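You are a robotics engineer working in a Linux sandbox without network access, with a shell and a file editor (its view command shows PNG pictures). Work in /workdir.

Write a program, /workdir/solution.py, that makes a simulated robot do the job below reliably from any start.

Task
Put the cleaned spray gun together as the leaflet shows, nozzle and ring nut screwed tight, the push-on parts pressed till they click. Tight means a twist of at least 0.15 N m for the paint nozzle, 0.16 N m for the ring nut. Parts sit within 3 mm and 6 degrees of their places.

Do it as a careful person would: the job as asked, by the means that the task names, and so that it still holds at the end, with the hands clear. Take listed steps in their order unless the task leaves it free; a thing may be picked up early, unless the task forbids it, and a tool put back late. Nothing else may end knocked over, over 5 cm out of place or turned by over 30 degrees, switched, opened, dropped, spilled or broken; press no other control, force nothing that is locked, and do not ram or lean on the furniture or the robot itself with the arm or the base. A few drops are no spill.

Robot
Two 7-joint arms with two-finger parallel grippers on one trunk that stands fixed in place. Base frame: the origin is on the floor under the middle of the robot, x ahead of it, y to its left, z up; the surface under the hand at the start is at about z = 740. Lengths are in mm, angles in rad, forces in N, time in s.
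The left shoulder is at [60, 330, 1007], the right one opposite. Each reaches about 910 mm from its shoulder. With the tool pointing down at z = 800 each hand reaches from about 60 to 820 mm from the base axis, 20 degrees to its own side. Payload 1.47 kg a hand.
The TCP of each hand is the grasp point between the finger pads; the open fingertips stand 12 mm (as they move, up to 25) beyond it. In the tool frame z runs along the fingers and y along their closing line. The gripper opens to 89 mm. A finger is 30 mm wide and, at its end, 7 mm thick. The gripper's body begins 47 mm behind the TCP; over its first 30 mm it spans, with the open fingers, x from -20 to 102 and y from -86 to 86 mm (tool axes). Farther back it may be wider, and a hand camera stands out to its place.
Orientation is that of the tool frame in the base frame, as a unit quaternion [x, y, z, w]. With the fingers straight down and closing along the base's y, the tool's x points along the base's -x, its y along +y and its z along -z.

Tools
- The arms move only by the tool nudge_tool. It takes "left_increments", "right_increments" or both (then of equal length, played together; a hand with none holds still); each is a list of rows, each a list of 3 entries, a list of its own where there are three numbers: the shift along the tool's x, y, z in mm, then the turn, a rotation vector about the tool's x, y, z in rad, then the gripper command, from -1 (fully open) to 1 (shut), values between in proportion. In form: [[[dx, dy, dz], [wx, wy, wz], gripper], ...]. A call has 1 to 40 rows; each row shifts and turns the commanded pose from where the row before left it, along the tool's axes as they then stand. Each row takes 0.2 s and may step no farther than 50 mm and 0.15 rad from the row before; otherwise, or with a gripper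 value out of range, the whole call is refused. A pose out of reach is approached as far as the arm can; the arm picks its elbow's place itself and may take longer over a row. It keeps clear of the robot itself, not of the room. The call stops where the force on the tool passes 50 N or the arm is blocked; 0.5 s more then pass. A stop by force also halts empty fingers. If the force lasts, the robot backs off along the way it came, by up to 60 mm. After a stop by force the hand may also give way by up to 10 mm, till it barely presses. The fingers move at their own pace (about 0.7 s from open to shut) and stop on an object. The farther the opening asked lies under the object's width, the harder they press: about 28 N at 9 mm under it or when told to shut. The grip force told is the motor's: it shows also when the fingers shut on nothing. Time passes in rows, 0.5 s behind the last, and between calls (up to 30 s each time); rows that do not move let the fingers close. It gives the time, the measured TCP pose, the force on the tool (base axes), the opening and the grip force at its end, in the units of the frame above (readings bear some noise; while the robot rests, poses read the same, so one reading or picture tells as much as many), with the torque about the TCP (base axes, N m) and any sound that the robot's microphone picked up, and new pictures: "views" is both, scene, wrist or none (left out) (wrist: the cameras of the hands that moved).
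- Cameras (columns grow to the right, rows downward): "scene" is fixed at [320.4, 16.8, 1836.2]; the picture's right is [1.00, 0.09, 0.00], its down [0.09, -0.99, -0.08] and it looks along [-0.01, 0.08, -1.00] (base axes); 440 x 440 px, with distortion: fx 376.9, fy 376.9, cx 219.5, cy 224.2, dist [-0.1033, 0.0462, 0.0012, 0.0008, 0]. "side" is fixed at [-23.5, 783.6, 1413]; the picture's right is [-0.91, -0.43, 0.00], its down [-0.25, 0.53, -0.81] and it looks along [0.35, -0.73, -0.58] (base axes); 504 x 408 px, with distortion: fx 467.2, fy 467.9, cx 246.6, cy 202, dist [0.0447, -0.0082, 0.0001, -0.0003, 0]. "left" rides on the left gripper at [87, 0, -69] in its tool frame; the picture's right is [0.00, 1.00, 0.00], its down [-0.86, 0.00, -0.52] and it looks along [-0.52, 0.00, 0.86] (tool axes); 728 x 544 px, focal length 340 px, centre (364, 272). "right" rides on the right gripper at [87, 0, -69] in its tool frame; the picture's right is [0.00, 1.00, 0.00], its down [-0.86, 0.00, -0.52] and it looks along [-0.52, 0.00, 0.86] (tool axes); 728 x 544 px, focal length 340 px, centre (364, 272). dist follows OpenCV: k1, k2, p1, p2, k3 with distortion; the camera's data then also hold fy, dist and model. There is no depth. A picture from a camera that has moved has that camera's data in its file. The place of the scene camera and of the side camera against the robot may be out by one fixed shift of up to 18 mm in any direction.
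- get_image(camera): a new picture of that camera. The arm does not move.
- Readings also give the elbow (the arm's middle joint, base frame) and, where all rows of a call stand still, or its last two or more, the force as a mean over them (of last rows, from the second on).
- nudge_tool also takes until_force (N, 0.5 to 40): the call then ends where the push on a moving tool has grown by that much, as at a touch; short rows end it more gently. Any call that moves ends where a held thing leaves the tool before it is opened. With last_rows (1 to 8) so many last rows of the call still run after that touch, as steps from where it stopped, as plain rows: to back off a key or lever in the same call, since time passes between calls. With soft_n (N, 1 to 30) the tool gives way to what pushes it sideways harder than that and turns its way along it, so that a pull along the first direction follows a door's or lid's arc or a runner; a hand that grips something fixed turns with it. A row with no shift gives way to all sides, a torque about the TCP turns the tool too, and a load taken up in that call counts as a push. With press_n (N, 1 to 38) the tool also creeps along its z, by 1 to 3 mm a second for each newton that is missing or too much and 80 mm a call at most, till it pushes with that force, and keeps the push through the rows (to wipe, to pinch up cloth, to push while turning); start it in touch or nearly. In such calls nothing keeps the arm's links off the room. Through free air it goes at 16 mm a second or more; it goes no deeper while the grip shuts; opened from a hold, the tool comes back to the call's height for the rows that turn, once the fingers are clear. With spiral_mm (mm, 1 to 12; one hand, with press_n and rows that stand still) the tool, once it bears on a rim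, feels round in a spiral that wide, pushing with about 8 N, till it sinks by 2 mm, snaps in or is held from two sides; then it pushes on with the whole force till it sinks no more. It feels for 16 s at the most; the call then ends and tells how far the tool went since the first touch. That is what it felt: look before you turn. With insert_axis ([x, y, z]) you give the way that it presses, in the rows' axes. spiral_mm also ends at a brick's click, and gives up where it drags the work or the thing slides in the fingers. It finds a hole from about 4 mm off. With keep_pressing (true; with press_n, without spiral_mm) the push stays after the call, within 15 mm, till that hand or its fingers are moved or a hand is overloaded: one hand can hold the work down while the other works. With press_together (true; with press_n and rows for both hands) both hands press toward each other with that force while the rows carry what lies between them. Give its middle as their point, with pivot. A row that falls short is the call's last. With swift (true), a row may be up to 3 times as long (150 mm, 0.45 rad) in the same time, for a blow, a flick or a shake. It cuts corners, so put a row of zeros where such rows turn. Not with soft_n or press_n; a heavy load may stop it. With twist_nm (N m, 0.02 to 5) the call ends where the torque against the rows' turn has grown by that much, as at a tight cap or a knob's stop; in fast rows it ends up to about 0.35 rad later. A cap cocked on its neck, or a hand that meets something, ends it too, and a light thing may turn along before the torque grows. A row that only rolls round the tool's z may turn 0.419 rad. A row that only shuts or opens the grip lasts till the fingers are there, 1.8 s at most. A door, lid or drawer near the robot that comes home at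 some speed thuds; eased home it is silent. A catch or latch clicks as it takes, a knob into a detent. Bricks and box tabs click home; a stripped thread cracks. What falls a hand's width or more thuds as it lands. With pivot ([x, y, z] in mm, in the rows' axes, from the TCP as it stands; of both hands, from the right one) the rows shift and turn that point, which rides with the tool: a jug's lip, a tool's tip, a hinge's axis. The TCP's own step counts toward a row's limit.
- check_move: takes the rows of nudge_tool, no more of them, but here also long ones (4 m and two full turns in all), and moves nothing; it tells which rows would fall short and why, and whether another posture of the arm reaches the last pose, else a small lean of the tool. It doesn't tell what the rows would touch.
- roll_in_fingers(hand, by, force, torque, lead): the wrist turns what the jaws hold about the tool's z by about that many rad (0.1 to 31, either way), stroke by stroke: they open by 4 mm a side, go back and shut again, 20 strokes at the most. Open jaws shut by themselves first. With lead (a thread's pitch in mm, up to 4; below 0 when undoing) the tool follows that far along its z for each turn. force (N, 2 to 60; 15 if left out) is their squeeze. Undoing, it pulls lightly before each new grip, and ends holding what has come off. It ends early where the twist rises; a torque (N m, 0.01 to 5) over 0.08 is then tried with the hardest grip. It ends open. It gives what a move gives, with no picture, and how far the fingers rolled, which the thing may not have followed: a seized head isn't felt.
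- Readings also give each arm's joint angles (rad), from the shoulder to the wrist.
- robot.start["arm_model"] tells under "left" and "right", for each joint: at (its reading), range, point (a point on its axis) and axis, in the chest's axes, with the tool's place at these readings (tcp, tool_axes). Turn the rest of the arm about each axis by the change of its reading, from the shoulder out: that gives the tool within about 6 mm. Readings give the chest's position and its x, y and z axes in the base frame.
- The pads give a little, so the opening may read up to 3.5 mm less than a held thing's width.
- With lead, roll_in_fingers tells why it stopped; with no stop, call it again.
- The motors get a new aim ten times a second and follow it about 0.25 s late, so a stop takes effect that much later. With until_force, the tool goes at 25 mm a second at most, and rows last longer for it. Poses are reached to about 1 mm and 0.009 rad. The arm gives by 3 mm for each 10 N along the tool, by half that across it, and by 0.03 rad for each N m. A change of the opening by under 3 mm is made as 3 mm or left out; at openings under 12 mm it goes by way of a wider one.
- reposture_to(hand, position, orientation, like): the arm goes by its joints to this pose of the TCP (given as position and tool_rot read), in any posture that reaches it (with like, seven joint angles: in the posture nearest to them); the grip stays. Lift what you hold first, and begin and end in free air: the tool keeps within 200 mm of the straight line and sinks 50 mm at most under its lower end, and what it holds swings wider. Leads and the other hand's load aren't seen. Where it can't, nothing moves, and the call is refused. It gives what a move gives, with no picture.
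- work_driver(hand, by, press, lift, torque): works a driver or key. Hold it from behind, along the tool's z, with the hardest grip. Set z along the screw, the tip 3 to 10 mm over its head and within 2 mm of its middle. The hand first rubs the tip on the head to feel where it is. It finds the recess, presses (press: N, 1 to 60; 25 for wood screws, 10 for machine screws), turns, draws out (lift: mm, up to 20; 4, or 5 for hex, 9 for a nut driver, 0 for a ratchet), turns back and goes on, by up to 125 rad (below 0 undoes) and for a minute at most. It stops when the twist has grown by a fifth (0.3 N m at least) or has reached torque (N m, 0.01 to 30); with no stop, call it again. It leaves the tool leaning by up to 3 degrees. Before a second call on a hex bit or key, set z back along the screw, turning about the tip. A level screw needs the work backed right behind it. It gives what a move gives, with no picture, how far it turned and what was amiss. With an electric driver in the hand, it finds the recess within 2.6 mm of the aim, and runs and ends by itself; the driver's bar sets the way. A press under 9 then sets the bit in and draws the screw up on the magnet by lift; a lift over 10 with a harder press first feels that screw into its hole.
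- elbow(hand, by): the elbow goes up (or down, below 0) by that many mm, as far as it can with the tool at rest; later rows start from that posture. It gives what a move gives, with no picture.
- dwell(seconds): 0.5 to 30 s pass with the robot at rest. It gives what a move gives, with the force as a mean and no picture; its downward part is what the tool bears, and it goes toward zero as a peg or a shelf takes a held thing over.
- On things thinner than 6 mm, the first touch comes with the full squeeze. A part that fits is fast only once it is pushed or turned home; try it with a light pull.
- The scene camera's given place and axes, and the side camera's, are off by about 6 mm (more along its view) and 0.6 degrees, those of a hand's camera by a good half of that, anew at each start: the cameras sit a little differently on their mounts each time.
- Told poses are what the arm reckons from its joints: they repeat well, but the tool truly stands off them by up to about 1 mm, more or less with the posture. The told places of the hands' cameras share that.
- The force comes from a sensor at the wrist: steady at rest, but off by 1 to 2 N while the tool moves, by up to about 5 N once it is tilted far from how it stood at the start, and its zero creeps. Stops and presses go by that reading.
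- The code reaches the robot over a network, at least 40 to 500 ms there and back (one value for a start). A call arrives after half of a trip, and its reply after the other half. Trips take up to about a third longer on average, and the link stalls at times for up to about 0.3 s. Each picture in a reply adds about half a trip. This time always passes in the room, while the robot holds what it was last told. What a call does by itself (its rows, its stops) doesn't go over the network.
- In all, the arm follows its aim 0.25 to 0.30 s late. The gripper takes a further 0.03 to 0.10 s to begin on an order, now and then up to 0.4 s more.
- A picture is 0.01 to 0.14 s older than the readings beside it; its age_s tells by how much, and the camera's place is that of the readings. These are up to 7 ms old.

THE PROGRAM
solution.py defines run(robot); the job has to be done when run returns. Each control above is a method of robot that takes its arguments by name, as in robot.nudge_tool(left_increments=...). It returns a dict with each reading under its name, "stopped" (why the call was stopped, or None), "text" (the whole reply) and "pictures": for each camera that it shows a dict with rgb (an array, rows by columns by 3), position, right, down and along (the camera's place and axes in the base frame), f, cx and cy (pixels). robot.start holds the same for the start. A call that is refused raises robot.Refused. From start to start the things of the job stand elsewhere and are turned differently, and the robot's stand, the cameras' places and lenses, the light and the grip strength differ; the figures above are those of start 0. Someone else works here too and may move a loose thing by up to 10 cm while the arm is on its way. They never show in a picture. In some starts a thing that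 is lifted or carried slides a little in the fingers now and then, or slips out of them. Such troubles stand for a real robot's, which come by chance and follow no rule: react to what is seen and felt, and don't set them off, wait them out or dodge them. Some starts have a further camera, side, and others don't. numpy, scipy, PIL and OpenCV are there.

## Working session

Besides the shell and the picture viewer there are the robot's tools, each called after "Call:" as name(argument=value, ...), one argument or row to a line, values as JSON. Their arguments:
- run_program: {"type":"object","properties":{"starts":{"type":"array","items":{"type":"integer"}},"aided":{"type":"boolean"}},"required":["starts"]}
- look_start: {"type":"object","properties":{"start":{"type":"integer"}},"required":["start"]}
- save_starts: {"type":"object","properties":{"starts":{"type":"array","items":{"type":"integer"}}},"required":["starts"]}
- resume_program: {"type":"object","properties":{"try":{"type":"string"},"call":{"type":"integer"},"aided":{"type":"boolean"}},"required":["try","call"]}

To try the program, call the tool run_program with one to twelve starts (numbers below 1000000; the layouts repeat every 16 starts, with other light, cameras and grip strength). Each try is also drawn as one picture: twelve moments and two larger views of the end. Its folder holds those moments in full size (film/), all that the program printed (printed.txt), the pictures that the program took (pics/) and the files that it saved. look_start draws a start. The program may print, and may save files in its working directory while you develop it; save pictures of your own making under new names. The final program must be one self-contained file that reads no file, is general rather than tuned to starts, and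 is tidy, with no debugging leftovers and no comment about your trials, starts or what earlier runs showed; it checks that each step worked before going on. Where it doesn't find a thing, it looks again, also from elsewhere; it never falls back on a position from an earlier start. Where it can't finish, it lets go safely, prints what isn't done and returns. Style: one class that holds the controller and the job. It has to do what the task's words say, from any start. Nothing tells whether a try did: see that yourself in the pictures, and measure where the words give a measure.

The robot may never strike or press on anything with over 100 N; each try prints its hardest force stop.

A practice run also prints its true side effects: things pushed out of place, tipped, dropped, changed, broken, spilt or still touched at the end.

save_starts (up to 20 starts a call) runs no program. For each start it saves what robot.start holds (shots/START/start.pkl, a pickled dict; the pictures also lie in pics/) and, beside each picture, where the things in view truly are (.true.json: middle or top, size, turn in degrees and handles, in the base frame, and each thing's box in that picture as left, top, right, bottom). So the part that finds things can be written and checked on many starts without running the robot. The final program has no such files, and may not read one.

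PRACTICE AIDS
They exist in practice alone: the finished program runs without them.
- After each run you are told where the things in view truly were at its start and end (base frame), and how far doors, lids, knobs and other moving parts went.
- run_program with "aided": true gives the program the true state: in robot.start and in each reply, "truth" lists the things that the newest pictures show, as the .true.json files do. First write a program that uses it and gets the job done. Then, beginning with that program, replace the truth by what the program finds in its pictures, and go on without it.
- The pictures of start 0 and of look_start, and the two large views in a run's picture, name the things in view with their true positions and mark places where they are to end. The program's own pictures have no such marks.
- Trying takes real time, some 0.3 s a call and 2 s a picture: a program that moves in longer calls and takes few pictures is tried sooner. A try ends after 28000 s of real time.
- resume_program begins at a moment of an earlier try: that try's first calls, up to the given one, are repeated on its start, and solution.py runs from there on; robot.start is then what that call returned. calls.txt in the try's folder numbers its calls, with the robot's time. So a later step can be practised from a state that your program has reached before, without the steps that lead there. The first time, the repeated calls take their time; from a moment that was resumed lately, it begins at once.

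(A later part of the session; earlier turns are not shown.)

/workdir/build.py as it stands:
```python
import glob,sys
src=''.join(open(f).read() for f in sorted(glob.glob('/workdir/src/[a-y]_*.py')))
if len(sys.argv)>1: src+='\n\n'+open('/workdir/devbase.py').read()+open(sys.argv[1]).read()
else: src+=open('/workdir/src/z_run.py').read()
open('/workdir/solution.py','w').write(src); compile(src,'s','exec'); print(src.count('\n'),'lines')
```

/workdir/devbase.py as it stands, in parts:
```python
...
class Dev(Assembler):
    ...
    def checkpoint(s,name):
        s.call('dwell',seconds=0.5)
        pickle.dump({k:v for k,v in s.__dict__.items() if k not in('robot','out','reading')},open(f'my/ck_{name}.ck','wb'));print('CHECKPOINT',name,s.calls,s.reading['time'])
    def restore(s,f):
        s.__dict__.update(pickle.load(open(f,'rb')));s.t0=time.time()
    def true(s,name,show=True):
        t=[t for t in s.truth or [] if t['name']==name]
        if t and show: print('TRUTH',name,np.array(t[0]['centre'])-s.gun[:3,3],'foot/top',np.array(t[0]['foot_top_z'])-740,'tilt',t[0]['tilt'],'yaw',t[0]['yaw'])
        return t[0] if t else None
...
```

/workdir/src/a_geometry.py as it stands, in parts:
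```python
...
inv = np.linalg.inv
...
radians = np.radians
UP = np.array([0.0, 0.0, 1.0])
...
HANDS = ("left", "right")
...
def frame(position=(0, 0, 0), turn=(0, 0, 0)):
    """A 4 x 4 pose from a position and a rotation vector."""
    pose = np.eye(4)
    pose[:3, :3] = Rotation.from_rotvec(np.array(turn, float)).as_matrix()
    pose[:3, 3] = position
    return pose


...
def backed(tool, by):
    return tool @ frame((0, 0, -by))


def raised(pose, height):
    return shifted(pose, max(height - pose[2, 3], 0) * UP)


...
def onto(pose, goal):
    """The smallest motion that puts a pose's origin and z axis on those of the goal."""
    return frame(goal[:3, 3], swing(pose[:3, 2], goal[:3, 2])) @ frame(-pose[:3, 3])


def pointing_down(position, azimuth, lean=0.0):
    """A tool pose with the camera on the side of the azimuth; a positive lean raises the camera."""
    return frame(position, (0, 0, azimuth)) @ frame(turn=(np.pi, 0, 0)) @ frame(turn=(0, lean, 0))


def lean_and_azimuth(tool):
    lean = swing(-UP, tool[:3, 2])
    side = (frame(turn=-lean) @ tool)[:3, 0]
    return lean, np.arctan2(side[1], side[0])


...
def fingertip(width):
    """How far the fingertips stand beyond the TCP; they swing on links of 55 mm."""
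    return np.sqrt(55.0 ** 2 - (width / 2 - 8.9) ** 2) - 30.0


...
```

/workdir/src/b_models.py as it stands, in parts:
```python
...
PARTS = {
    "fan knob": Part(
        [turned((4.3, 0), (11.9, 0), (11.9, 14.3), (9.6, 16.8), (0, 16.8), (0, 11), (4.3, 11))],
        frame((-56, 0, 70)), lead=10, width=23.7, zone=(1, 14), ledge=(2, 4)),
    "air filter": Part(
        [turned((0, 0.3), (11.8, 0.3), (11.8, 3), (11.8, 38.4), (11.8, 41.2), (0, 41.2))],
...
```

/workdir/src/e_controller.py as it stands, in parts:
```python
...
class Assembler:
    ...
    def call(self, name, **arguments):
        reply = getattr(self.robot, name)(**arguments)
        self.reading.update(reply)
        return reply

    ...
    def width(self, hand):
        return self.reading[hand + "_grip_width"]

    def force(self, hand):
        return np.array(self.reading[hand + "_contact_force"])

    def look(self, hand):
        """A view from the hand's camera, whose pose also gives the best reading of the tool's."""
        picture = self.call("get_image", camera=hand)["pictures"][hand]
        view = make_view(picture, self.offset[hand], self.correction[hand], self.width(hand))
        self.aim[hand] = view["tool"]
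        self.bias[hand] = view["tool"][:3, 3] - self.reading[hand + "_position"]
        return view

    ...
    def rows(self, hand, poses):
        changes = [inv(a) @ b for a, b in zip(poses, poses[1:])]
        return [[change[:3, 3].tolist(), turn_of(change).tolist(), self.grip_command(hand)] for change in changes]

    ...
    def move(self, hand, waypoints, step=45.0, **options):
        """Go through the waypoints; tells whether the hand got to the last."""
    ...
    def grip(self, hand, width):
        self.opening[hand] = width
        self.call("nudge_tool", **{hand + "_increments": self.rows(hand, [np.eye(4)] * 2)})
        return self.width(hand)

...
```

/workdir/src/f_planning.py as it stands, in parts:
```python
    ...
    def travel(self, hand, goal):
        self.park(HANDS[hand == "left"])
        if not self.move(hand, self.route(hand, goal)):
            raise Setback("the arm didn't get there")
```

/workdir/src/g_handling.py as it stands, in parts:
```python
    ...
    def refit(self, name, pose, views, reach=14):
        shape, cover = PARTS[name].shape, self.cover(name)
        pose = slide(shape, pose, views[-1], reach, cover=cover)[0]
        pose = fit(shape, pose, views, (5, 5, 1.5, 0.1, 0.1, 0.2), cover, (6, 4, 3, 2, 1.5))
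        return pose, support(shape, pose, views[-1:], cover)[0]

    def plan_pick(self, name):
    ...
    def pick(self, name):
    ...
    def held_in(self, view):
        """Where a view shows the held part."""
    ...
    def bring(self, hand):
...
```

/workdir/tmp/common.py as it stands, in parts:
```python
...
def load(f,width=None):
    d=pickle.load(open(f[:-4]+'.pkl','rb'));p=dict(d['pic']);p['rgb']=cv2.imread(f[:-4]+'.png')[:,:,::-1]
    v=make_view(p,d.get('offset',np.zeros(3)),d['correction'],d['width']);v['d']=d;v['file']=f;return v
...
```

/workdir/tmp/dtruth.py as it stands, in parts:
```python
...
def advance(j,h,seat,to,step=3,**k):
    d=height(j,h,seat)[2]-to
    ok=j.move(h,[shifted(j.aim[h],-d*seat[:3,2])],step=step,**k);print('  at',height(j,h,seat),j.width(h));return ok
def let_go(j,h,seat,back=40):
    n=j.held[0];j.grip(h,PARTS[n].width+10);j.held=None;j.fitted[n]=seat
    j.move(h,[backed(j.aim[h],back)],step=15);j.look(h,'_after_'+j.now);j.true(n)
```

```bash
cd /workdir && cut -c1-420 runs/012_start3/log.txt
```

```text
   >> nudge_tool stopped in row 5 (right hand): the force on the tool changed by as much as was asked; the commanded pose now lies on the row's line, as far along as the tool got
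move right False [413.11 -33.06 838.3 ] [-0.06  0.   11.36] [-0.3 -0.9 -0.3] {'step': 3, 'until_force': 3} stopped in row 5 (right hand): the force on the tool changed by as much as was asked; the commanded pose now lies on the row's line, as far along as the tool got [0.117, 0.208, 0.707, 2.211, -0.55, 0.871, -1.122]
  at [-0.32 -0.01  8.32] 23.5
still {'press_n': 8} [-6.8 -0.4  7.3] [0.04, 0.0, -0.01] 23.5 None 110.9
[-0.    0.58  1.66]
look right my/022_run_knob
TRUTH fan knob [-56.68  -0.05  79.25] foot/top [71. 89.] tilt 3 yaw -164.0
still {'press_n': 14} [-8.8 -0.7 12.8] [-0.03, 0.01, -0.02] 23.5 None 113.0
[-0.03  0.19  1.52]
look right my/023_run_knob
TRUTH fan knob [-56.68  -0.05  78.25] foot/top [70. 89.] tilt 2 yaw -164.0
   >> nudge_tool heard: snap
still {'press_n': 20} [-11.8  -3.1  16.8] [-0.06, 0.0, -0.07] 23.5 None 115.0
[-0.18 -0.34 -1.36]
look right my/024_run_knob
TRUTH fan knob [-56.68  -0.05  78.25] foot/top [70. 87.] tilt 0 yaw -163.0
still {'press_n': 28} [-16.8  -5.7  27.8] [-0.1, 0.1, -0.14] 23.5 None 117.0
[ 1.85 -1.63 -8.06]
look right my/025_run_knob
TRUTH fan knob [-56.68  -0.05  78.25] foot/top [70. 87.] tilt 0 yaw -161.0
still {'press_n': 36} [-18.8  -6.5  34.2] [-0.19, 0.14, -0.15] 23.5 None 119.0
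[ 1.58 -1.62 -7.85]
look right my/026_run_knob
TRUTH fan knob [-56.68  -0.05  78.25] foot/top [70. 87.] tilt 0 yaw -160.0
time: 119.0
left_position: [378.9, 419.7, 1090.0]
left_tool_rot: [1.0, 0.001, 0.001, -0.001]
left_contact_force: [-0.3, -0.1, -0.1]
left_mean force: [-0.26, -0.19, -0.2]
left_ft_torque: [0.03, -0.03, 0.01]
left_grip_width: 88.8
left_grasp_force: 0.0
left_joint angles: [-0.213, -0.492, -0.045, 2.154, -0.023, 1.48, -0.25]
left_elbow: [-31.1, 313.0, 1289.9]
right_position: [414.6, -34.7, 832.8]
right_tool_rot: [0.395, 0.908, -0.054, 0.128]
right_contact_force: [-18.8, -6.5, 34.2]
right_mean force: [-18.76, -6.97, 34.17]
right_ft_torque: [-0.19, 0.14, -0.15]
right_grip_width: 23.5
right_grasp_force: 27.7
right_joint angles: [0.126, 0.246, 0.688, 2.224, -0.6, 0.834, -1.089]
right_elbow: [166.0, -283.1, 1281.0]
right joints allow a turn about the tool's z of: [4.189, -2.269]
chest position: [-0.7, -0.1, 1006.8]
chest axes: [[1.0, 0.0, 0.0009], [0.0, 1.0, 0.0001], [-0.0009, -0.0001, 1.0]]
dict_keys(['stopped', 'text', 'time', 'left_position', 'left_tool_rot', 'left_contact_force', 'left_mean force', 'left_ft_torque', 'left_grip_width', 'left_grasp_force', 'left_joint angles', 'left_elbow', 'right_position', 'right_tool_rot', 'right_contact_force', 'right_mean force', 'right_ft_torque', 'right_grip_width', 'right_grasp_force', 'right_joint angles', 'right_elbow', "right joints allow a turn about the to
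grip right 33.7 34.0 0.0 [-0.5 -0.9 -0.1]
move right False [407.24 -26.9  871.92] [  4.43  -4.57 -15.15] [-0.6 -0.8 -0.2] {'step': 15}  [0.117, 0.187, 0.712, 2.211, -0.529, 0.876, -1.14]
look right my/027_after_knob
TRUTH fan knob [-56.68  -0.05  78.25] foot/top [70. 87.] tilt 0 yaw -160.0
===== air filter 10.018986701965332
plan left [561.   201.   799.92] lean 7.016709298534876e-15 az -15.00000000000003 [ 0.    0.   53.92] [-0. -0. -1.]
refit [-0.92 -0.54 -0.2 ] [0.03 0.   1.  ] 0.53
refit [-0.11 -0.1  -0.31] [0.03 0.01 1.  ] 0.4
held [-0.7   0.76 54.5 ] [  0.07  -0.4  -57.3 ] -> [-0.17 -0.28 54.51] [ -0.69   0.09 -57.3 ] 0.4
seating [476.    19.29 851.75] lean 0.6925077378275665 az -51.3024756803238
held [-0.17 -0.28 54.51] [ -0.69   0.09 -57.3 ] -> [ 0.28 -0.43 54.11] [ -0.76   0.46 -57.29] 0.44
line [ 0.36 -0.26  7.65] gun [-0.07 -0.05 -0.01]
held [ 0.28 -0.43 54.11] [ -0.76   0.46 -57.29] -> [ 0.28 -0.43 54.13] [ -0.75   0.59 -57.29] 0.48
line [ 0.92 -0.14 -0.12] gun [-0.29 -0.38  0.09]
  at [-1.09  0.24  8.88] 23.5
TRUTH air filter [-0.68 59.95 70.25] foot/top [50. 92.] tilt 0 yaw 60.0
===== filter cover 23.5986065864563
plan left [331.   357.   766.57] lean 7.016709298534876e-15 az 1.944912675401307e-15 [ 0.    0.   27.07] [-0. -0. -1.]
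refit [ 0.24 -0.2   1.08] [-0.  0.  1.] 0.49
refit [0.03 0.09 0.19] [-0.  0.  1.] 0.49
held [-0.92 -0.38 26.98] [  0.08  -0.14 -57.3 ] -> [-0.95 -0.1  26.57] [  0.53   0.13 -57.3 ] 0.53
seating [475.99  19.44 842.32] lean 0.5425030370444913 az -56.883012667406256
held [-0.95 -0.1  26.57] [  0.53   0.13 -57.3 ] -> [-0.98 -0.13 26.64] [  0.49   0.23 -57.3 ] 0.46
line [0.66 0.64 6.51] gun [-0.21 -0.04  0.16]
held [-0.98 -0.13 26.64] [  0.49   0.23 -57.3 ] -> [-0.9  -0.14 26.62] [  0.42   0.25 -57.3 ] 0.42
line [-0.07 -0.1   0.55] gun [-0.14 -0.18 -0.14]
   >> nudge_tool stopped in row 6 (left hand): the force on the tool changed by as much as was asked; the commanded pose now lies on the row's line, as far along as the tool got
move left False [475.78  19.31 839.76] [ 0.34 -0.09 11.61] [-0.4 -0.4 -0.4] {'step': 3, 'until_force': 3} stopped in row 6 (left hand): the force on the tool changed by as much as was asked; the commanded pose now lies on the row's line, as far along as the tool got [0.253, 0.325, 0.412, 2.009, -0.162, 0.836, -0.237]
  at [ 0.26 -0.07  9.16] 38.0
still {'press_n': 8} [-4.9  3.7  9.3] [0.11, 0.03, 0.03] 38.0 None 172.5
[0.61 0.01 2.55]
TRUTH filter cover [-0.68 59.95 87.25] foot/top [77. 98.] tilt 0 yaw -45.0
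still {'press_n': 14} [-6.5  4.8 13.7] [0.19, 0.11, 0.03] 38.0 None 174.5
[ 0.35 -0.43  2.35]
TRUTH filter cover [-0.68 59.95 87.25] foot/top [77. 98.] tilt 0 yaw -45.0
still {'press_n': 20} [-5.3  4.  16.5] [0.15, 0.15, 0.02] 38.0 None 176.5
[ 1.31 -1.91 -1.07]
TRUTH filter cover [-0.68 59.95 87.25] foot/top [77. 98.] tilt 0 yaw -45.0
still {'press_n': 28} [-3.8  0.6 18. ] [0.15, 0.04, 0.03] 37.5 None 178.5
[  2.55  -3.5  -12.69]
TRUTH filter cover [-0.68 59.95 86.25] foot/top [76. 97.] tilt 0 yaw -46.0
still {'press_n': 36} [-10.4   4.9  34.6] [-0.37, -0.13, 0.1] 37.2 None 180.6
[  3.91  -5.58 -25.79]
TRUTH filter cover [-0.68 59.95 86.25] foot/top [76. 97.] tilt 0 yaw -46.0
move left False [478.39  15.43 857.54] [ -3.04   4.08 -21.36] [-0.5 -0.1 -0.3] {'step': 15}  [0.257, 0.346, 0.405, 2.033, -0.18, 0.785, -0.229]
TRUTH filter cover [-0.68 59.95 86.25] foot/top [76. 97.] tilt 0 yaw -46.0
```

```bash
cd /workdir && ls runs/002_start0/my runs/003_start0/my runs/004_start0/my 2>/dev/null | tr '\n' ' '; ls runs/002_start0 runs/002_start0/pics | tr '\n' ' '; cat tmp/crop.py tmp/grid.py
```

```text
runs/003_start0/my: baffle0.pkl baffle0.png cap0.pkl cap0.png cover0.pkl cover0.png filter0.pkl filter0.png g0.pkl g0.png g1.pkl g1.png g2.pkl g2.png g3.pkl g3.png g4.pkl g4.png g5.pkl g5.png g6.pkl g6.png g7.pkl g7.png g8.pkl g8.png gasket0.pkl gasket0.png gasket1.pkl gasket1.png knob0.pkl knob0.png nozzle0.pkl nozzle0.png nut0.pkl nut0.png seal0.pkl seal0.png spring0.pkl spring0.png stem0.pkl stem0.png strainer0.pkl strainer0.png strainer1.pkl strainer1.png tube0.pkl tube0.png tube1.pkl tube1.png  runs/004_start0/my: cleft0.pkl cleft0.png cleft1.pkl cleft1.png cleft10.pkl cleft10.png cleft11.pkl cleft11.png cleft2.pkl cleft2.png cleft3.pkl cleft3.png cleft4.pkl cleft4.png cleft5.pkl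 cleft5.png cleft6.pkl cleft6.png cleft7.pkl cleft7.png cleft8.pkl cleft8.png cleft9.pkl cleft9.png cright0.pkl cright0.png cright1.pkl cright1.png cright10.pkl cright10.png cright11.pkl cright11.png cright2.pkl cright2.png cright3.pkl cright3.png cright4.pkl cright4.png cright5.pkl cright5.png cright6.pkl cright6.png cright7.pkl cright7.png cright8.pkl cright8.png cright9.pkl cright9.png f-0.5.pkl f-0.5.png f-1.pkl f-1.png f0.5.pkl f0.5.png f0.75.pkl f0.75.png f0.pkl f0.png f1.pkl f1.png runs/002_start0: calls.txt film film.png pics printed.txt solution.py  runs/002_start0/pics: 000_left.json 000_left.png 000_right.json 000_right.png 000_scene.json 000_scene.png 000_side.json 000_side.png 003_right.json 003_right.png 006_right.json 006_right.png 008_right.json 008_right.png 010_right.json 010_right.png 013_right.json 013_right.png 015_right.json 015_right.png 017_right.json 017_right.png 020_right.json 020_right.png 022_right.json 022_right.png 024_right.json 024_right.png 028_right.json 028_right.png import sys,cv2,numpy as np
# crop.py out cols scale file:x0,y0,x1,y1[:r] ...
out,cols,scale=sys.argv[1],int(sys.argv[2]),float(sys.argv[3])
ims=[]
for a in sys.argv[4:]:
    p=a.split(':'); im=cv2.imread(p[0])
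    if len(p)>2: im=im[::-1,::-1]
    x0,y0,x1,y1=map(int,p[1].split(','))
    im=cv2.resize(im[y0:y1,x0:x1],None,fx=scale,fy=scale,interpolation=cv2.INTER_CUBIC)
    cv2.putText(im,p[0].split('/')[-1][:-4],(5,18),0,0.55,(0,255,255),2)
    ims.append(im)
H=max(i.shape[0] for i in ims);W=max(i.shape[1] for i in ims)
ims=[cv2.copyMakeBorder(i,0,H-i.shape[0],0,W-i.shape[1],0) for i in ims]
while len(ims)%cols: ims.append(np.zeros_like(ims[0]))
cv2.imwrite(out,np.vstack([np.hstack(ims[i:i+cols]) for i in range(0,len(ims),cols)]))
import sys,cv2,numpy as np
# grid.py out cols scale [rot] files...
out,cols,scale=sys.argv[1],int(sys.argv[2]),float(sys.argv[3])
fs=sys.argv[4:]; rot=False
if fs[0]=='rot': rot=True; fs=fs[1:]
ims=[]
for f in fs:
    im=cv2.imread(f)
    if rot: im=im[::-1,::-1].copy()
    im=cv2.resize(im,None,fx=scale,fy=scale,interpolation=cv2.INTER_CUBIC if scale>1 else cv2.INTER_AREA)
    cv2.putText(im,f.split('/')[-1][:-4],(5,18),0,0.55,(0,255,255),2)
    ims.append(im)
H=max(i.shape[0] for i in ims);W=max(i.shape[1] for i in ims)
ims=[cv2.copyMakeBorder(i,0,H-i.shape[0],0,W-i.shape[1],0) for i in ims]
while len(ims)%cols: ims.append(np.zeros_like(ims[0]))
cv2.imwrite(out,np.vstack([np.hstack(ims[i:i+cols]) for i in range(0,len(ims),cols)]))
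```

```bash
cd /workdir && python3 tmp/grid.py tmp/a.png 4 0.4 rot runs/002_start0/pics/0[0-2][0-9]_right.png
```

```text
(no output)
```

View /workdir/tmp/a.png

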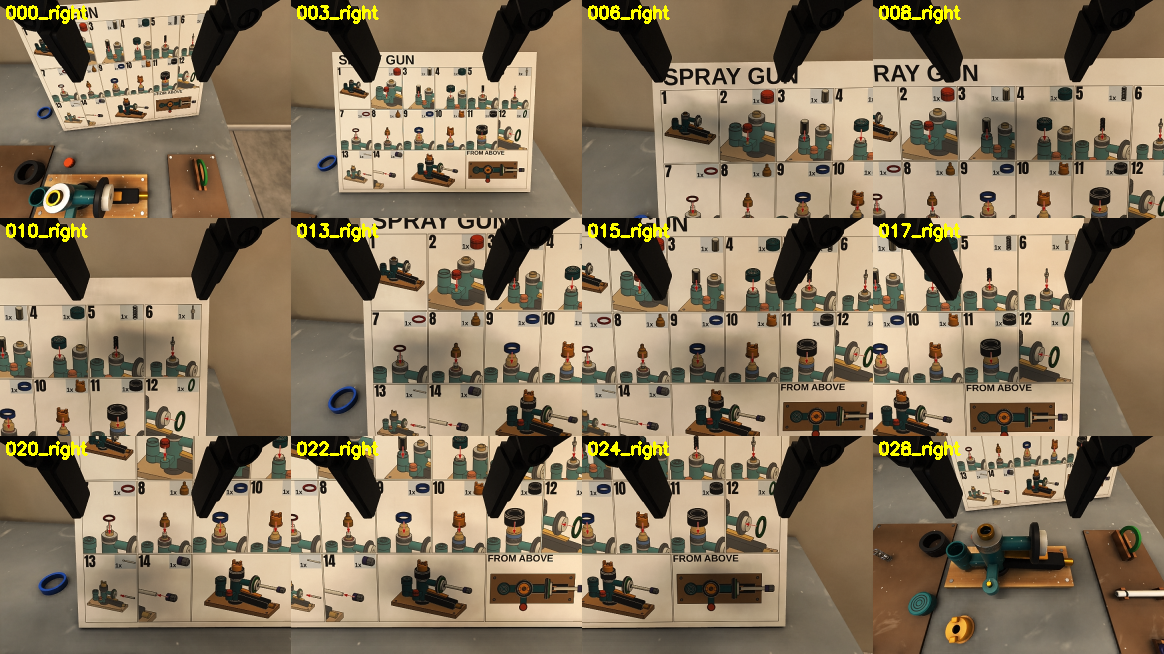

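```bash
cd /workdir && grep -A22 "===== nozzle seal" runs/011_start3/log.txt | cut -c1-260; cat > tmp/dlib.py <<'EOF'
exec(open('/workdir/tmp/dtruth.py').read())
def still(j,h,n=3,**k):
    r=j.call('nudge_tool',**{h+'_increments':j.rows(h,[np.eye(4)]*(n+1))},**k)
    print('still',k,j.force(h),j.reading[h+'_ft_torque'],j.width(h),j.tool(h)[:3,3]-j.gun[:3,3],r['stopped'],j.reading['time']);return r
def back(j,h,by,n=2):
    j.call('nudge_tool',**{h+'_increments':j.rows(h,[frame((0,0,-by*i/n)) for i in range(n+1)])})
def tap(j,h,n,top,width=0,forces=(8,14,20,26,32,38),az=None,at=None):
    seat=j.gun@PARTS[n].seat
    az=lean_and_azimuth(j.aim[h])[1] if az is None else az
    j.move(h,[raised(j.aim[h],seat[2,3]+top+50)]);j.grip(h,width)
    tool=pointing_down(seat[:3,3]+(top+fingertip(width)+6)*UP,az)
    j.travel(h,tool);j.move(h,[backed(tool,-12)],until_force=3,step=3)
    for f in forces:
        r=still(j,h,5,press_n=f);j.call('get_image',camera=h);j.truth=j.reading.get('truth');j.true(n)
        if 'snap' in r['text']: break
    back(j,h,40);j.look(h,'_pressed_'+n.split()[1]);j.true(n)
EOF
cat > tmp/d5.py <<'EOF'
exec(open('/workdir/tmp/dlib.py').read())
def run(robot):
    j=Dev(robot)
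    try:
        j.restore('/workdir/runs/011_start3/my/ck_stem.ck')
        n='valve stem';p=PARTS[n];h=[h for h in HANDS if j.opening[h]==0][0]
        seat=j.gun@p.seat
        advance(j,h,seat,-3,until_force=3)
        let_go(j,h,seat)
        tap(j,h,'filter cover',21)
        tap(j,h,'fan knob',17,az=radians(150))
        n='nozzle seal';j.now='seal';p=PARTS[n]
        j.move(h,[raised(j.aim[h],1000)])
        h,tool=j.plan_pick(n)
        j.opening[h]=p.width+10
        j.travel(h,backed(tool,30));v=j.look(h)
        pose,sc=j.refit(n,j.loose[n],[v]);tool=onto(j.loose[n],pose)@tool;j.loose[n]=pose
        j.move(h,[tool],step=10);j.look(h);print((inv(j.tool(h))@pose)[:3,3])
        j.checkpoint('sealpre')
        for w in (30,27,24,20,0):
            j.grip(h,w);j.look(h,'_w%d'%w);j.true(n)
    except Exception: traceback.print_exc(file=sys.stdout)
EOF
python3 build.py tmp/d5.py
```

```text
===== nozzle seal 109.8140561580658
plan left [325.   240.   776.57] lean 7.016709298534876e-15 az -14.999999999999986 [ 0.    0.   21.57] [-0. -0. -1.]
move left True [325.   240.   836.57] [-2.3   0.54  1.5 ] [-0.2 -0.3 -0.1]   
look left my/047_pick_seal
refit [ 0.01 -0.18 -0.2 ] [ 0.01 -0.01  1.  ] 0.65
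move left True [325.32 239.44 801.37] [ 0.41 -0.94  0.26] [-0.6 -0.5 -0.2]   
look left my/048_pick_seal
refit [ 0.48 -0.15  1.09] [-0.01  0.01  1.  ] 0.54
move left True [325.29 239.87 777.46] [-0.26  0.05 -0.7 ] [-0.4 -0.5 -0.2] {'until_force': 3}  
grip left 28.6 30.5 5.0 [-0.4 -0.7  0. ]
grip left 0 30.5 26.3 [-0.4 -0.4 -0.1]
   >> nudge_tool stopped in row 4 (left hand): the held thing left the tool; the commanded pose is now the measured one
move left False [324.77 240.41 837.46] [ -0.13  -0.09 -16.1 ] [-0.6 -0.4 -0.5] {'step': 20} stopped in row 4 (left hand): the held thing left the tool; the commanded pose is now the measured one [0.105, -0.405, 0.255, 2.901, 0.176, 0.634, -0.068]
look left my/049_pick_seal
held [ 0.36  0.09 20.87] [ -0.26  -0.3  -57.3 ] -> [ 0.78  0.14 21.62] [ -0.5   -0.29 -57.3 ] 0.21
seating [475.29 -39.51 891.87] lean 0.5805176271742228 az -45.070777276584934
move left True [475.29 -39.51 943.37] [ 0.09 -0.46 -0.99] [-0.2 -0.6 -0.3]   
look left my/050_line_up_seal
held [ 0.78  0.14 21.62] [ -0.5   -0.29 -57.3 ] -> [ 0.64  0.03 21.74] [ -0.5   -0.32 -57.3 ] 0.27
line [-0.47  0.1   6.15] gun [ 0.12 -0.29 -0.13]
move left True [475.47 -39.98 936.36] [-0.53  0.12  0.45] [-0.4 -0.6 -0.6]   
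look left my/051_line_up_seal
held [ 0.64  0.03 21.74] [ -0.5   -0.32 -57.3 ] -> [ 0.71 -0.02 21.83] [ -1.09  -0.33 -57.29] 0.21
1030 lines
```

Call:
resume_program(
  try="011_start3",
  call=153,
  aided=true,
)

```text
start 3: the program ran to its end; ended at 269 s after 45 calls; force stops 0; side effects: hg seal is still touched; picture: runs/013_start3/film.png
truly, at the start (base frame, mm): valve spring middle [473.0, 211.0, 764.0], turned 81.0 degrees; valve stem middle [476.0, 99.0, 772.0], turned 140.0 degrees; nozzle seal middle [325.0, 240.0, 757.0], turned -90.0 degrees; air baffle middle [362.0, 13.0, 746.0], turned -118.0 degrees; air cap middle [646.0, 278.0, 761.0], turned 146.0 degrees; air filter middle [561.0, 201.0, 767.0], turned 96.0 degrees; paint nozzle middle [514.0, 323.0, 754.0], turned 43.0 degrees; ring nut middle [420.0, 153.0, 760.0], turned -85.0 degrees; filter cover middle [331.0, 357.0, 750.0], turned 12.0 degrees; fan knob middle [534.0, -13.0, 748.0], turned 62.0 degrees; cup gasket middle [523.0, -317.0, 775.0], turned -180.0 degrees; suction tube middle [414.0, -310.0, 763.0], turned 0.0 degrees; tube strainer middle [331.0, -314.0, 764.0], turned 180.0 degrees; flow cup middle [510.0, 460.0, 781.0], turned -90.0 degrees; paint sieve middle [410.0, 460.0, 762.0], turned -90.0 degrees; bubble level middle [330.0, 460.0, 759.0], turned -90.0 degrees
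truly, at the end (base frame, mm): valve stem middle [475.0, -40.0, 882.0], turned 149.0 degrees; nozzle seal middle [325.0, 241.0, 757.0], turned -89.0 degrees; air baffle middle [362.0, 13.0, 746.0], turned -118.0 degrees; air cap middle [646.0, 278.0, 761.0], turned 146.0 degrees; air filter middle [474.0, 20.0, 811.0], turned 60.0 degrees; paint nozzle middle [514.0, 323.0, 754.0], turned 43.0 degrees; ring nut middle [420.0, 153.0, 760.0], turned -85.0 degrees; filter cover middle [475.0, 20.0, 827.0], turned -45.0 degrees; fan knob middle [419.0, -40.0, 819.0], turned -162.0 degrees; cup gasket middle [523.0, -317.0, 775.0], turned -180.0 degrees; suction tube middle [414.0, -310.0, 763.0], turned 0.0 degrees; tube strainer middle [331.0, -314.0, 764.0], turned 180.0 degrees; bubble level middle [330.0, 460.0, 759.0], turned -90.0 degrees; paint sieve middle [410.0, 460.0, 762.0], turned -90.0 degrees; flow cup middle [510.0, 460.0, 781.0], turned -90.0 degrees; stopwatch middle [330.0, 605.0, 749.0], turned -102.0 degrees
```

```bash
cd /workdir && sed -e 's/stopped in row.*got/STOP/' runs/013_start3/log.txt | cut -c1-200; ls runs/013_start3/my | grep png | tr '\n' ' '
```

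```text
move left True [476.79 -41.71 906.19] [-0.43  0.78  0.66] [-0.4 -0.8  0.9] {'step': 3, 'until_force': 3}  
  at [-0.25  0.59 -2.13] 12.5
grip left 23 23.2 0.0 [-0.1 -0.4 -0.1]
move left True [476.76 -42.41 946.19] [-0.4   0.68  0.56] [-0.4 -0.3 -0.4] {'step': 15}  
look left my/046_after_stem
TRUTH valve stem [ -0.68  -0.05 141.25] foot/top [117. 168.] tilt 0 yaw 149.0
move left True [476.3  -41.95 946.37] [ 0.   0.  -0.4] [-0.3 -0.3 -0.2]   
grip left 0 0.0 20.5 [-0.2 -0.3 -0.6]
move left True [475.63  20.05 867.02] [-0.33  0.2  -0.15] [ 0.  -0.6 -0.2]   
   >> nudge_tool STOP
move left False [475.63  20.05 855.02] [ 0.17 -0.5   7.25] [ 0.1 -0.6  0.4] {'until_force': 3, 'step': 3} STOP [0.258, 0.309, 0.408, 1.99, -0.154, 0.878, -0.133]
still {'press_n': 8} [-3.6  2.4  9. ] [0.17, 0.08, 0.03] 0.0 [  0.32  59.4  121.32] None 227.8
TRUTH filter cover [-0.68 59.95 87.25] foot/top [77. 98.] tilt 0 yaw -45.0
still {'press_n': 14} [-4.1  3.6 13.9] [0.23, 0.1, 0.01] 0.0 [  0.32  59.4  121.22] None 229.7
TRUTH filter cover [-0.68 59.95 87.25] foot/top [77. 98.] tilt 0 yaw -45.0
   >> nudge_tool heard: snap
still {'press_n': 20} [-7.9  5.6 19. ] [0.24, 0.13, 0.03] 0.0 [  0.22  59.5  120.32] None 231.7
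TRUTH filter cover [-0.68 59.95 86.25] foot/top [76. 97.] tilt 0 yaw -45.0
look left my/047_pressed_cover
TRUTH filter cover [-0.68 59.95 86.25] foot/top [76. 97.] tilt 0 yaw -45.0
move left True [475.71  19.7  891.14] [ 0.1 -0.5  0.4] [-0.3 -0.3 -0.4]   
grip left 0 0.0 20.6 [-0.4 -0.6 -0.4]
move left True [419.68 -40.   858.02] [-0.67 -0.01  0.52] [-0.4 -0.4 -0.3]   
   >> nudge_tool STOP
move left False [419.68 -40.   846.02] [ 0.53 -0.41  7.42] [-0.1 -0.4  0.1] {'until_force': 3, 'step': 3} STOP [0.08, 0.396, 0.778, 2.007, -0.365, 0.88, -2.606]
still {'press_n': 8} [-2.7  2.6  8.6] [0.19, 0.08, 0.0] 0.0 [-55.57  -0.76 112.49] None 243.7
TRUTH fan knob [-56.68  -0.05  79.25] foot/top [71. 88.] tilt 0 yaw -164.0
still {'press_n': 14} [-4.8  4.8 14.3] [0.28, 0.13, 0.0] 0.0 [-55.57  -0.96 112.39] None 245.7
TRUTH fan knob [-56.68  -0.05  79.25] foot/top [71. 88.] tilt 1 yaw -164.0
   >> nudge_tool heard: snap
still {'press_n': 20} [-7.5  7.7 20.6] [0.3, 0.13, -0.05] 0.0 [-55.77  -0.86 111.29] None 247.6
TRUTH fan knob [-56.68  -0.05  78.25] foot/top [70. 87.] tilt 0 yaw -163.0
look left my/048_pressed_knob
TRUTH fan knob [-56.68  -0.05  78.25] foot/top [70. 87.] tilt 0 yaw -162.0
move left True [ 419.8   -40.19 1000.  ] [ 0.    0.2  -0.46] [-0.3 -0.5 -0.7]   
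move left True [325.   240.   806.57] [-1.2  -0.29  0.97] [-0.4 -0.8 -0.3]   
look left my/049_run_seal
move left True [322.69 240.63 775.85] [0.12 0.58 0.28] [-0.3 -0.6 -0.2] {'step': 10}  
look left my/050_run_seal
[ 0.11  0.39 21.74]
CHECKPOINT sealpre 187 261.4
grip left 30 30.5 0.1 [-0.3 -0.7 -0.5]
look left my/051_w30
TRUTH nozzle seal [-150.68  280.95   16.25] foot/top [15. 19.] tilt 0 yaw -89.0
grip left 27 30.0 10.2 [-0.5 -0.7 -0.4]
look left my/052_w27
TRUTH nozzle seal [-150.68  280.95   16.25] foot/top [15. 19.] tilt 0 yaw -89.0
grip left 24 30.0 16.4 [-0.5 -0.6 -0.2]
look left my/053_w24
TRUTH nozzle seal [-150.68  280.95   16.25] foot/top [15. 19.] tilt 0 yaw -89.0
grip left 20 30.0 27.2 [-0.7 -0.7 -0.3]
look left my/054_w20
TRUTH nozzle seal [-150.68  280.95   16.25] foot/top [15. 19.] tilt 0 yaw -89.0
grip left 0 30.0 26.5 [-0.4 -0.8 -0.3]
look left my/055_w0
TRUTH nozzle seal [-150.68  280.95   16.25] foot/top [15. 19.] tilt 0 yaw -89.0
046_after_stem.png 047_pressed_cover.png 048_pressed_knob.png 049_run_seal.png 050_run_seal.png 051_w30.png 052_w27.png 053_w24.png 054_w20.png 055_w0.png 
```

```bash
cd /workdir && python3 tmp/crop.py tmp/a.png 3 2 runs/013_start3/my/049_run_seal.png:264,250,464,420 runs/013_start3/my/050_run_seal.png:264,290,464,460 runs/013_start3/my/055_w0.png:264,290,464,460 runs/011_start3/my/049_pick_seal.png:264,200,464,370 runs/003_start0/my/seal0.png:264,200,464,370 runs/013_start3/my/046_after_stem.png:264,250,464,420; cat shots/3/pics/000_scene.true.json | python3 -c "
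import json,sys
d=json.load(sys.stdin)
d=d if isinstance(d,list) else d.get('things',d)
for t in d: print(t['name'],t['size'],t.get('foot_top_z'))"
```

```text
valve spring [13.0, 13.0, 36.0] [746.0, 782.0]
valve stem [13.0, 13.0, 51.0] [746.0, 797.0]
nozzle seal [32.0, 30.0, 4.0] [755.0, 759.0]
air baffle [41.0, 41.0, 12.0] [740.0, 752.0]
air cap [41.0, 40.0, 42.0] [740.0, 782.0]
air filter [24.0, 24.0, 42.0] [746.0, 788.0]
paint nozzle [30.0, 29.0, 42.0] [740.0, 769.0]
ring nut [54.0, 54.0, 29.0] [746.0, 775.0]
filter cover [38.0, 38.0, 21.0] [740.0, 761.0]
fan knob [24.0, 24.0, 17.0] [740.0, 757.0]
cup gasket [58.0, 58.0, 5.0] [743.0, 806.0]
suction tube [10.0, 10.0, 100.0] [757.0, 769.0]
tube strainer [21.0, 21.0, 28.0] [753.0, 776.0]
flow cup [58.0, 58.0, 66.0] [748.0, 814.0]
paint sieve [58.0, 58.0, 28.0] [748.0, 776.0]
bubble level [22.0, 22.0, 21.0] [749.0, 770.0]
```

View /workdir/tmp/a.png

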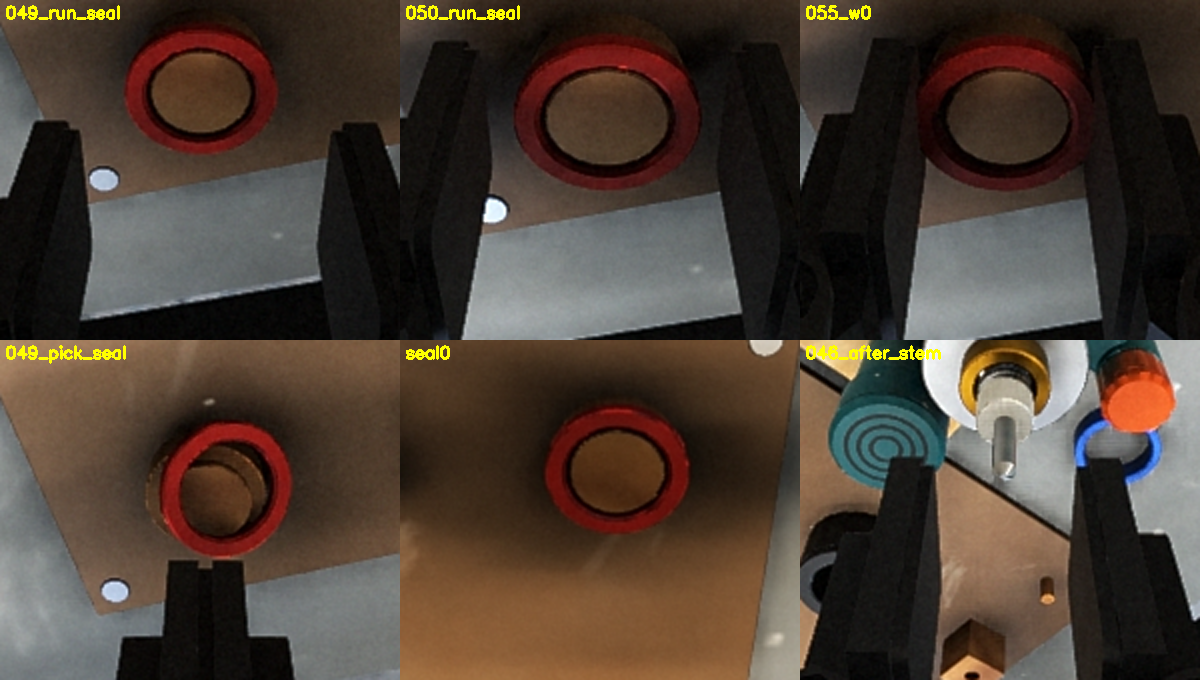

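```bash
cd /workdir && grep dwell runs/013_start3/calls.txt | tail -1; cat > tmp/d5.py <<'EOF'
exec(open('/workdir/tmp/dlib.py').read())
def run(robot):
    j=Dev(robot)
    try:
        j.restore('/workdir/runs/013_start3/my/ck_sealpre.ck')
        n='nozzle seal';p=PARTS[n];h='left'
        held=inv(j.tool(h))@j.loose[n]
        j.grip(h,0);j.held=n,held;del j.loose[n]
        for i in range(6):
            j.move(h,[backed(j.aim[h],2)]);print(j.width(h))
        j.held_in(j.look(h));j.true(n)
        j.move(h,[backed(j.aim[h],50)]);j.held_in(j.look(h));j.true(n)
        seat=j.bring(h)
        j.checkpoint('seal')
        advance(j,h,seat,p.short,until_force=3);j.look(h);j.true(n)
        let_go(j,h,seat)
        tap(j,h,n,3.8,width=24.5,forces=(8,14,20,26,32))
        n='paint nozzle';j.now='nozzle';p=PARTS[n]
        j.move(h,[raised(j.aim[h],1000)])
        j.checkpoint('sealdone')
        h=j.pick(n);j.true(n)
        seat=j.bring(h)
        j.checkpoint('nozzle')
        advance(j,h,seat,p.short,until_force=3);j.look(h);j.true(n)
        let_go(j,h,seat)
        j.checkpoint('nozzle2')
    except Exception: traceback.print_exc(file=sys.stdout)
EOF
python3 build.py tmp/d5.py
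```

```text
188 261.4 s dwell
1035 lines
```

Call:
resume_program(
  try="013_start3",
  call=188,
  aided=true,
)

```text
start 3: the program ran to its end; ended at 332 s after 63 calls; force stops 1, the hardest at 50 N; side effects: none; picture: runs/014_start3/film.png
truly, at the start (base frame, mm): valve spring middle [473.0, 211.0, 764.0], turned 81.0 degrees; valve stem middle [476.0, 99.0, 772.0], turned 140.0 degrees; nozzle seal middle [325.0, 240.0, 757.0], turned -90.0 degrees; air baffle middle [362.0, 13.0, 746.0], turned -118.0 degrees; air cap middle [646.0, 278.0, 761.0], turned 146.0 degrees; air filter middle [561.0, 201.0, 767.0], turned 96.0 degrees; paint nozzle middle [514.0, 323.0, 754.0], turned 43.0 degrees; ring nut middle [420.0, 153.0, 760.0], turned -85.0 degrees; filter cover middle [331.0, 357.0, 750.0], turned 12.0 degrees; fan knob middle [534.0, -13.0, 748.0], turned 62.0 degrees; cup gasket middle [523.0, -317.0, 775.0], turned -180.0 degrees; suction tube middle [414.0, -310.0, 763.0], turned 0.0 degrees; tube strainer middle [331.0, -314.0, 764.0], turned 180.0 degrees; flow cup middle [510.0, 460.0, 781.0], turned -90.0 degrees; paint sieve middle [410.0, 460.0, 762.0], turned -90.0 degrees; bubble level middle [330.0, 460.0, 759.0], turned -90.0 degrees
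truly, at the end (base frame, mm): nozzle seal middle [475.0, -40.0, 867.0], turned -104.0 degrees; air baffle middle [362.0, 13.0, 746.0], turned -118.0 degrees; air cap middle [646.0, 278.0, 761.0], turned 146.0 degrees; paint nozzle middle [475.0, -40.0, 893.0], turned 45.0 degrees; filter cover middle [475.0, 20.0, 827.0], turned -45.0 degrees; fan knob middle [419.0, -40.0, 819.0], turned -162.0 degrees; cup gasket middle [523.0, -317.0, 775.0], turned -180.0 degrees; suction tube middle [414.0, -310.0, 763.0], turned 0.0 degrees; tube strainer middle [331.0, -314.0, 764.0], turned 180.0 degrees; leaflet middle [747.0, -39.0, 873.0], turned -84.0 degrees
```

```bash
cd /workdir && cat > lg <<'EOF'
#!/bin/bash
sed -e 's/stopped in row \([0-9]*\).*changed by as much.*got/STOP\1/' -e 's/; the commanded pose[^[]*//' runs/$1*/log.txt | cut -c1-${2:-220}
EOF
chmod +x lg; ./lg 014
```

```text
grip left 0 30.0 28.3 [-0.6 -0.6 -0.4]
move left True [322.72 241.   778.02] [-0.31 -0.33 -1.  ] [-1.5 -2.5 -4.9]   
28.0
move left True [322.63 241.02 780.02] [ 0.59 -0.96 -1.8 ] [ 3.  -4.2 -9.4]   
27.2
move left True [322.54 241.05 782.01] [ 0.58 -0.98 -3.79] [  6.6  -4.6 -16.6]   
27.2
move left True [322.45 241.08 784.01] [ 0.67 -1.01 -5.69] [  9.1  -5.1 -23.3]   
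27.2
   >> nudge_tool stops so far: 1, the hardest at 50 N | stopped in row 1 (left hand): the force on the tool passed its limit at 50 N (the readings are from after the stop)
move left False [322.35 241.11 786.01] [ 0.66 -0.14 -2.69] [ 0.8 -0.2  0.9]  stopped in row 1 (left hand): the force on the tool passed its limit at 50 N (the readings are from after the stop)[-0.466, -0.396, 0.976, 2.93
14.0
   >> nudge_tool stops so far: 1, the hardest at 50 N
move left True [322.92 241.01 785.32] [ 0.2  -0.44 -0.1 ] [-0.5 -0.9 -0.3]   
14.0
look left my/051_run_seal
held [-0.04  0.22 21.83] [ -0.41  -0.07 -57.3 ] -> [ 1.52  0.26 24.24] [ -1.28  -0.07 -57.29] 0.17
TRUTH nozzle seal [-149.68  279.95   21.25] foot/top [20. 25.] tilt 1 yaw -87.0
   >> nudge_tool stops so far: 1, the hardest at 50 N
move left True [320.44 241.98 834.99] [-0.56 -0.14 -0.13] [-0.4 -0.6 -0.3]   
look left my/052_run_seal
held [ 1.52  0.26 24.24] [ -1.28  -0.07 -57.29] -> [ 2.04  0.15 24.43] [  1.97  -0.1  -57.27] 0.26
TRUTH nozzle seal [-152.68  280.95   71.25] foot/top [70. 74.] tilt 1 yaw -87.0
seating [473.72 -37.85 894.59] lean 1.9728084369987695 az -44.8319106567273
   >> nudge_tool stops so far: 1, the hardest at 50 N
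move left True [473.72 -37.85 946.09] [ 0.34 -0.57 -0.22] [-0.4 -0.6 -0.3]   
look left my/053_line_up_seal
held [ 2.04  0.15 24.43] [  1.97  -0.1  -57.27] -> [ 2.26  0.08 24.09] [  1.83  -0.13 -57.27] 0.19
line [ 0.16 -0.69  7.69] gun [ 0.19  0.04 -0.42]
   >> nudge_tool stops so far: 1, the hardest at 50 N
move left True [473.81 -37.77 938.33] [ 0.23  0.61 -0.23] [-0.4 -0.8 -0.2]   
look left my/054_line_up_seal
held [ 2.26  0.08 24.09] [  1.83  -0.13 -57.27] -> [ 2.48  0.14 23.85] [  1.56  -0.11 -57.28] 0.18
line [0.4  0.05 0.15] gun [ 0.01 -0.01 -0.71]
   >> nudge_tool stops so far: 1, the hardest at 50 N
move left True [473.53 -37.76 937.81] [-0.91  0.02  0.13] [-0.6 -0.4 -0.2]   
   >> dwell stops so far: 1, the hardest at 50 N
CHECKPOINT seal 204 278.1
   >> nudge_tool stops so far: 1, the hardest at 50 N | STOP6
move left False [473.53 -37.74 893.18] [-0.51 -0.4  31.95] [-0.6 -0.9  0.4] {'step': 3, 'until_force': 3} STOP6 [-1.52, -0.515, 2.077, 1.778, 0.497, 1.119, -0.384]
  at [-0.42 -0.32 36.33] 4.8
look left my/055_run_seal
TRUTH nozzle seal [  2.32   0.95 133.25] foot/top [122. 145.] tilt 27 yaw -103.0
   >> nudge_tool stops so far: 1, the hardest at 50 N
grip left 41.6 42.0 0.1 [-0.3 -0.8 -0.1]
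   >> nudge_tool stops so far: 1, the hardest at 50 N
move left True [472.07 -37.08 965.3 ] [0.28 0.49 0.32] [-0.4 -0.6 -0.3] {'step': 15}  
look left my/056_after_seal
TRUTH nozzle seal [  2.32   0.95 133.25] foot/top [123. 145.] tilt 27 yaw -103.0
   >> nudge_tool stops so far: 1, the hardest at 50 N
move left True [472.46 -37.01 965.83] [ 0.1  0.1 -0.3] [-0.4 -0.5 -0.3]   
   >> nudge_tool stops so far: 1, the hardest at 50 N
grip left 24.5 24.8 0.0 [-0.4 -0.5 -0.6]
   >> nudge_tool stops so far: 1, the hardest at 50 N
move left True [475.68 -39.95 900.44] [-0.23  0.13 -0.62] [-0.5 -0.6  0.8]   
   >> nudge_tool stops so far: 1, the hardest at 50 N | STOP3
move left False [475.68 -39.95 888.44] [0.07 0.03 9.68] [-0.5 -0.7 -0.1] {'until_force': 3, 'step': 3} STOP3 [-1.559, -0.592, 2.103, 1.761, 0.559, 1.121, -0.419]
   >> nudge_tool stops so far: 1, the hardest at 50 N
still {'press_n': 8} [-0.8 -0.9  1.3] [0.11, -0.1, 0.0] 29.2 [  0.57   0.13 148.88] None 290.2
TRUTH nozzle seal [  0.32   0.95 132.25] foot/top [123. 142.] tilt 23 yaw -116.0
   >> nudge_tool stops so far: 1, the hardest at 50 N
still {'press_n': 14} [-3.6  2.3 14.1] [0.2, 0.05, -0.03] 28.8 [  0.47   0.13 148.78] None 292.1
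TRUTH nozzle seal [  0.32   0.95 132.25] foot/top [123. 142.] tilt 23 yaw -116.0
   >> nudge_tool stops so far: 1, the hardest at 50 N
still {'press_n': 20} [-6.2  3.7 20. ] [0.29, 0.12, -0.06] 29.2 [  0.57   0.13 148.78] None 294.1
TRUTH nozzle seal [  0.32   0.95 132.25] foot/top [123. 142.] tilt 23 yaw -116.0
   >> nudge_tool stops so far: 1, the hardest at 50 N
still {'press_n': 26} [-8.3  5.4 25.6] [0.32, 0.26, -0.07] 29.2 [  0.67   0.13 148.78] None 296.0
TRUTH nozzle seal [  0.32   0.95 132.25] foot/top [123. 142.] tilt 23 yaw -116.0
   >> nudge_tool stops so far: 1, the hardest at 50 N
still {'press_n': 32} [-11.1   6.7  31.2] [0.4, 0.27, -0.06] 29.2 [  0.67   0.13 148.78] None 298.0
TRUTH nozzle seal [  0.32   0.95 132.25] foot/top [123. 142.] tilt 23 yaw -116.0
   >> nudge_tool stops so far: 1, the hardest at 50 N
look left my/057_pressed_seal
TRUTH nozzle seal [ -0.68  -0.05 154.25] foot/top [145. 165.] tilt 23 yaw -116.0
   >> nudge_tool stops so far: 1, the hardest at 50 N | stopped in row 2 (left hand): the held thing left the tool
move left False [ 476.25  -39.92 1000.  ] [ 0.2  0.7 -0.5] [-0.6 -0.2 -0.2]  stopped in row 2 (left hand): the held thing left the tool[-1.524, -0.517, 1.993, 1.581, 0.475, 1.358, -0.368]
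   >> dwell stops so far: 1, the hardest at 50 N
CHECKPOINT sealdone 227 302.3
plan left [513.45 323.59 770.84] lean 30.000000000000004 az -47.0 [-9.06  0.   24.68] [ 0.87 -0.   -0.5 ]
   >> nudge_tool stops so far: 1, the hardest at 50 N
move left True [533.91 301.65 822.81] [0.34 0.13 0.1 ] [-0.4 -0.9  0. ]   
look left my/058_pick_nozzle
refit [ 0.13 -0.91  0.65] [ 0.68 -0.73 -0.01] 0.5
   >> nudge_tool stops so far: 1, the hardest at 50 N
move left True [522.57 313.21 792.67] [-0.12 -0.35 -0.18] [-0.7 -0.9 -0.2]   
look left my/059_pick_nozzle
refit [ 0.28 -0.13  0.23] [ 0.68 -0.73 -0.01] 0.51
   >> nudge_tool stops so far: 1, the hardest at 50 N
move left True [514.03 322.44 771.48] [-0.64 -0.02  0.21] [-0.8 -0.8 -0.2] {'until_force': 3}  
   >> nudge_tool stops so far: 1, the hardest at 50 N
grip left 26.6 30.0 17.1 [-1.1 -0.8  0. ]
   >> nudge_tool stops so far: 1, the hardest at 50 N
grip left 0 30.0 27.3 [-0.9 -1.  -0.1]
   >> nudge_tool stops so far: 1, the hardest at 50 N
move left True [534.98 300.11 823.08] [-0.58 -0.08  0.71] [-0.7 -0.5 -1. ] {'step': 20}  
look left my/060_pick_nozzle
held [-8.4  -0.41 24.71] [ 49.4   -0.17 -29.04] -> [-9.09 -0.   25.2 ] [ 49.41  -0.33 -29.01] 0.48
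TRUTH paint nozzle [ 58.32 339.95  65.25] foot/top [52. 81.] tilt 90 yaw 43.0
seating [463.49 -27.92 893.84] lean 59.584735985538295 az -45.183448719263396
   >> nudge_tool stops so far: 1, the hardest at 50 N
move left True [463.49 -27.92 942.34] [ 0.48 -0.29 -0.62] [-0.2 -0.4 -1.6]   
look left my/061_line_up_nozzle
held [-9.09 -0.   25.2 ] [ 49.41  -0.33 -29.01] -> [-9.   -0.05 25.38] [ 49.36  -0.24 -29.11] 0.46
line [ 1.08 -0.37  7.13] gun [ 0.05  0.04 -0.37]
   >> nudge_tool stops so far: 1, the hardest at 50 N
move left True [463.33 -27.61 935.01] [-0.36  0.44  0.41] [ 0.1 -0.4 -1.6]   
look left my/062_line_up_nozzle
held [-9.   -0.05 25.38] [ 49.36  -0.24 -29.11] -> [-8.96 -0.07 25.34] [ 49.34  -0.23 -29.14] 0.44
line [-0.05  0.37  0.48] gun [-0.12 -0.13 -0.25]
   >> nudge_tool stops so far: 1, the hardest at 50 N
move left True [463.16 -27.79 935.07] [0.2  0.38 0.65] [ 0.2 -0.4 -1.7]   
   >> dwell stops so far: 1, the hardest at 50 N
CHECKPOINT nozzle 244 323.7
   >> nudge_tool stops so far: 1, the hardest at 50 N | STOP15
move left False [463.18 -27.83 892.94] [0.18 0.02 1.08] [-0.1 -0.3 -1. ] {'step': 3, 'until_force': 3} STOP15 [0.466, 0.105, 0.255, 2.33, 3.014, 0.33, -3.081]
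  at [0.18 0.03 3.94] 30.0
look left my/063_run_nozzle
TRUTH paint nozzle [ -0.68  -0.05 152.25] foot/top [132. 174.] tilt 0 yaw 45.0
   >> nudge_tool stops so far: 1, the hardest at 50 N
grip left 39.6 39.5 0.0 [ 0.  -0.5 -0.5]
   >> nudge_tool stops so far: 1, the hardest at 50 N
move left True [438.57  -3.44 914.04] [ 0.7   0.17 -0.  ] [-0.1 -0.4 -0.8] {'step': 15}  
look left my/064_after_nozzle
TRUTH paint nozzle [ -0.68  -0.05 152.25] foot/top [132. 174.] tilt 0 yaw 45.0
   >> dwell stops so far: 1, the hardest at 50 N
CHECKPOINT nozzle2 250 331.9
```

```bash
cd /workdir && R=runs/014_start3/my; python3 tmp/crop.py tmp/a.png 3 2 $R/051_run_seal.png:264,280,464,450 $R/052_run_seal.png:264,280,464,450 $R/054_line_up_seal.png:264,230,464,400 $R/055_run_seal.png:264,250,464,420 $R/056_after_seal.png:264,200,464,370 $R/064_after_nozzle.png:264,200,464,370
```

```text
(no output)
```

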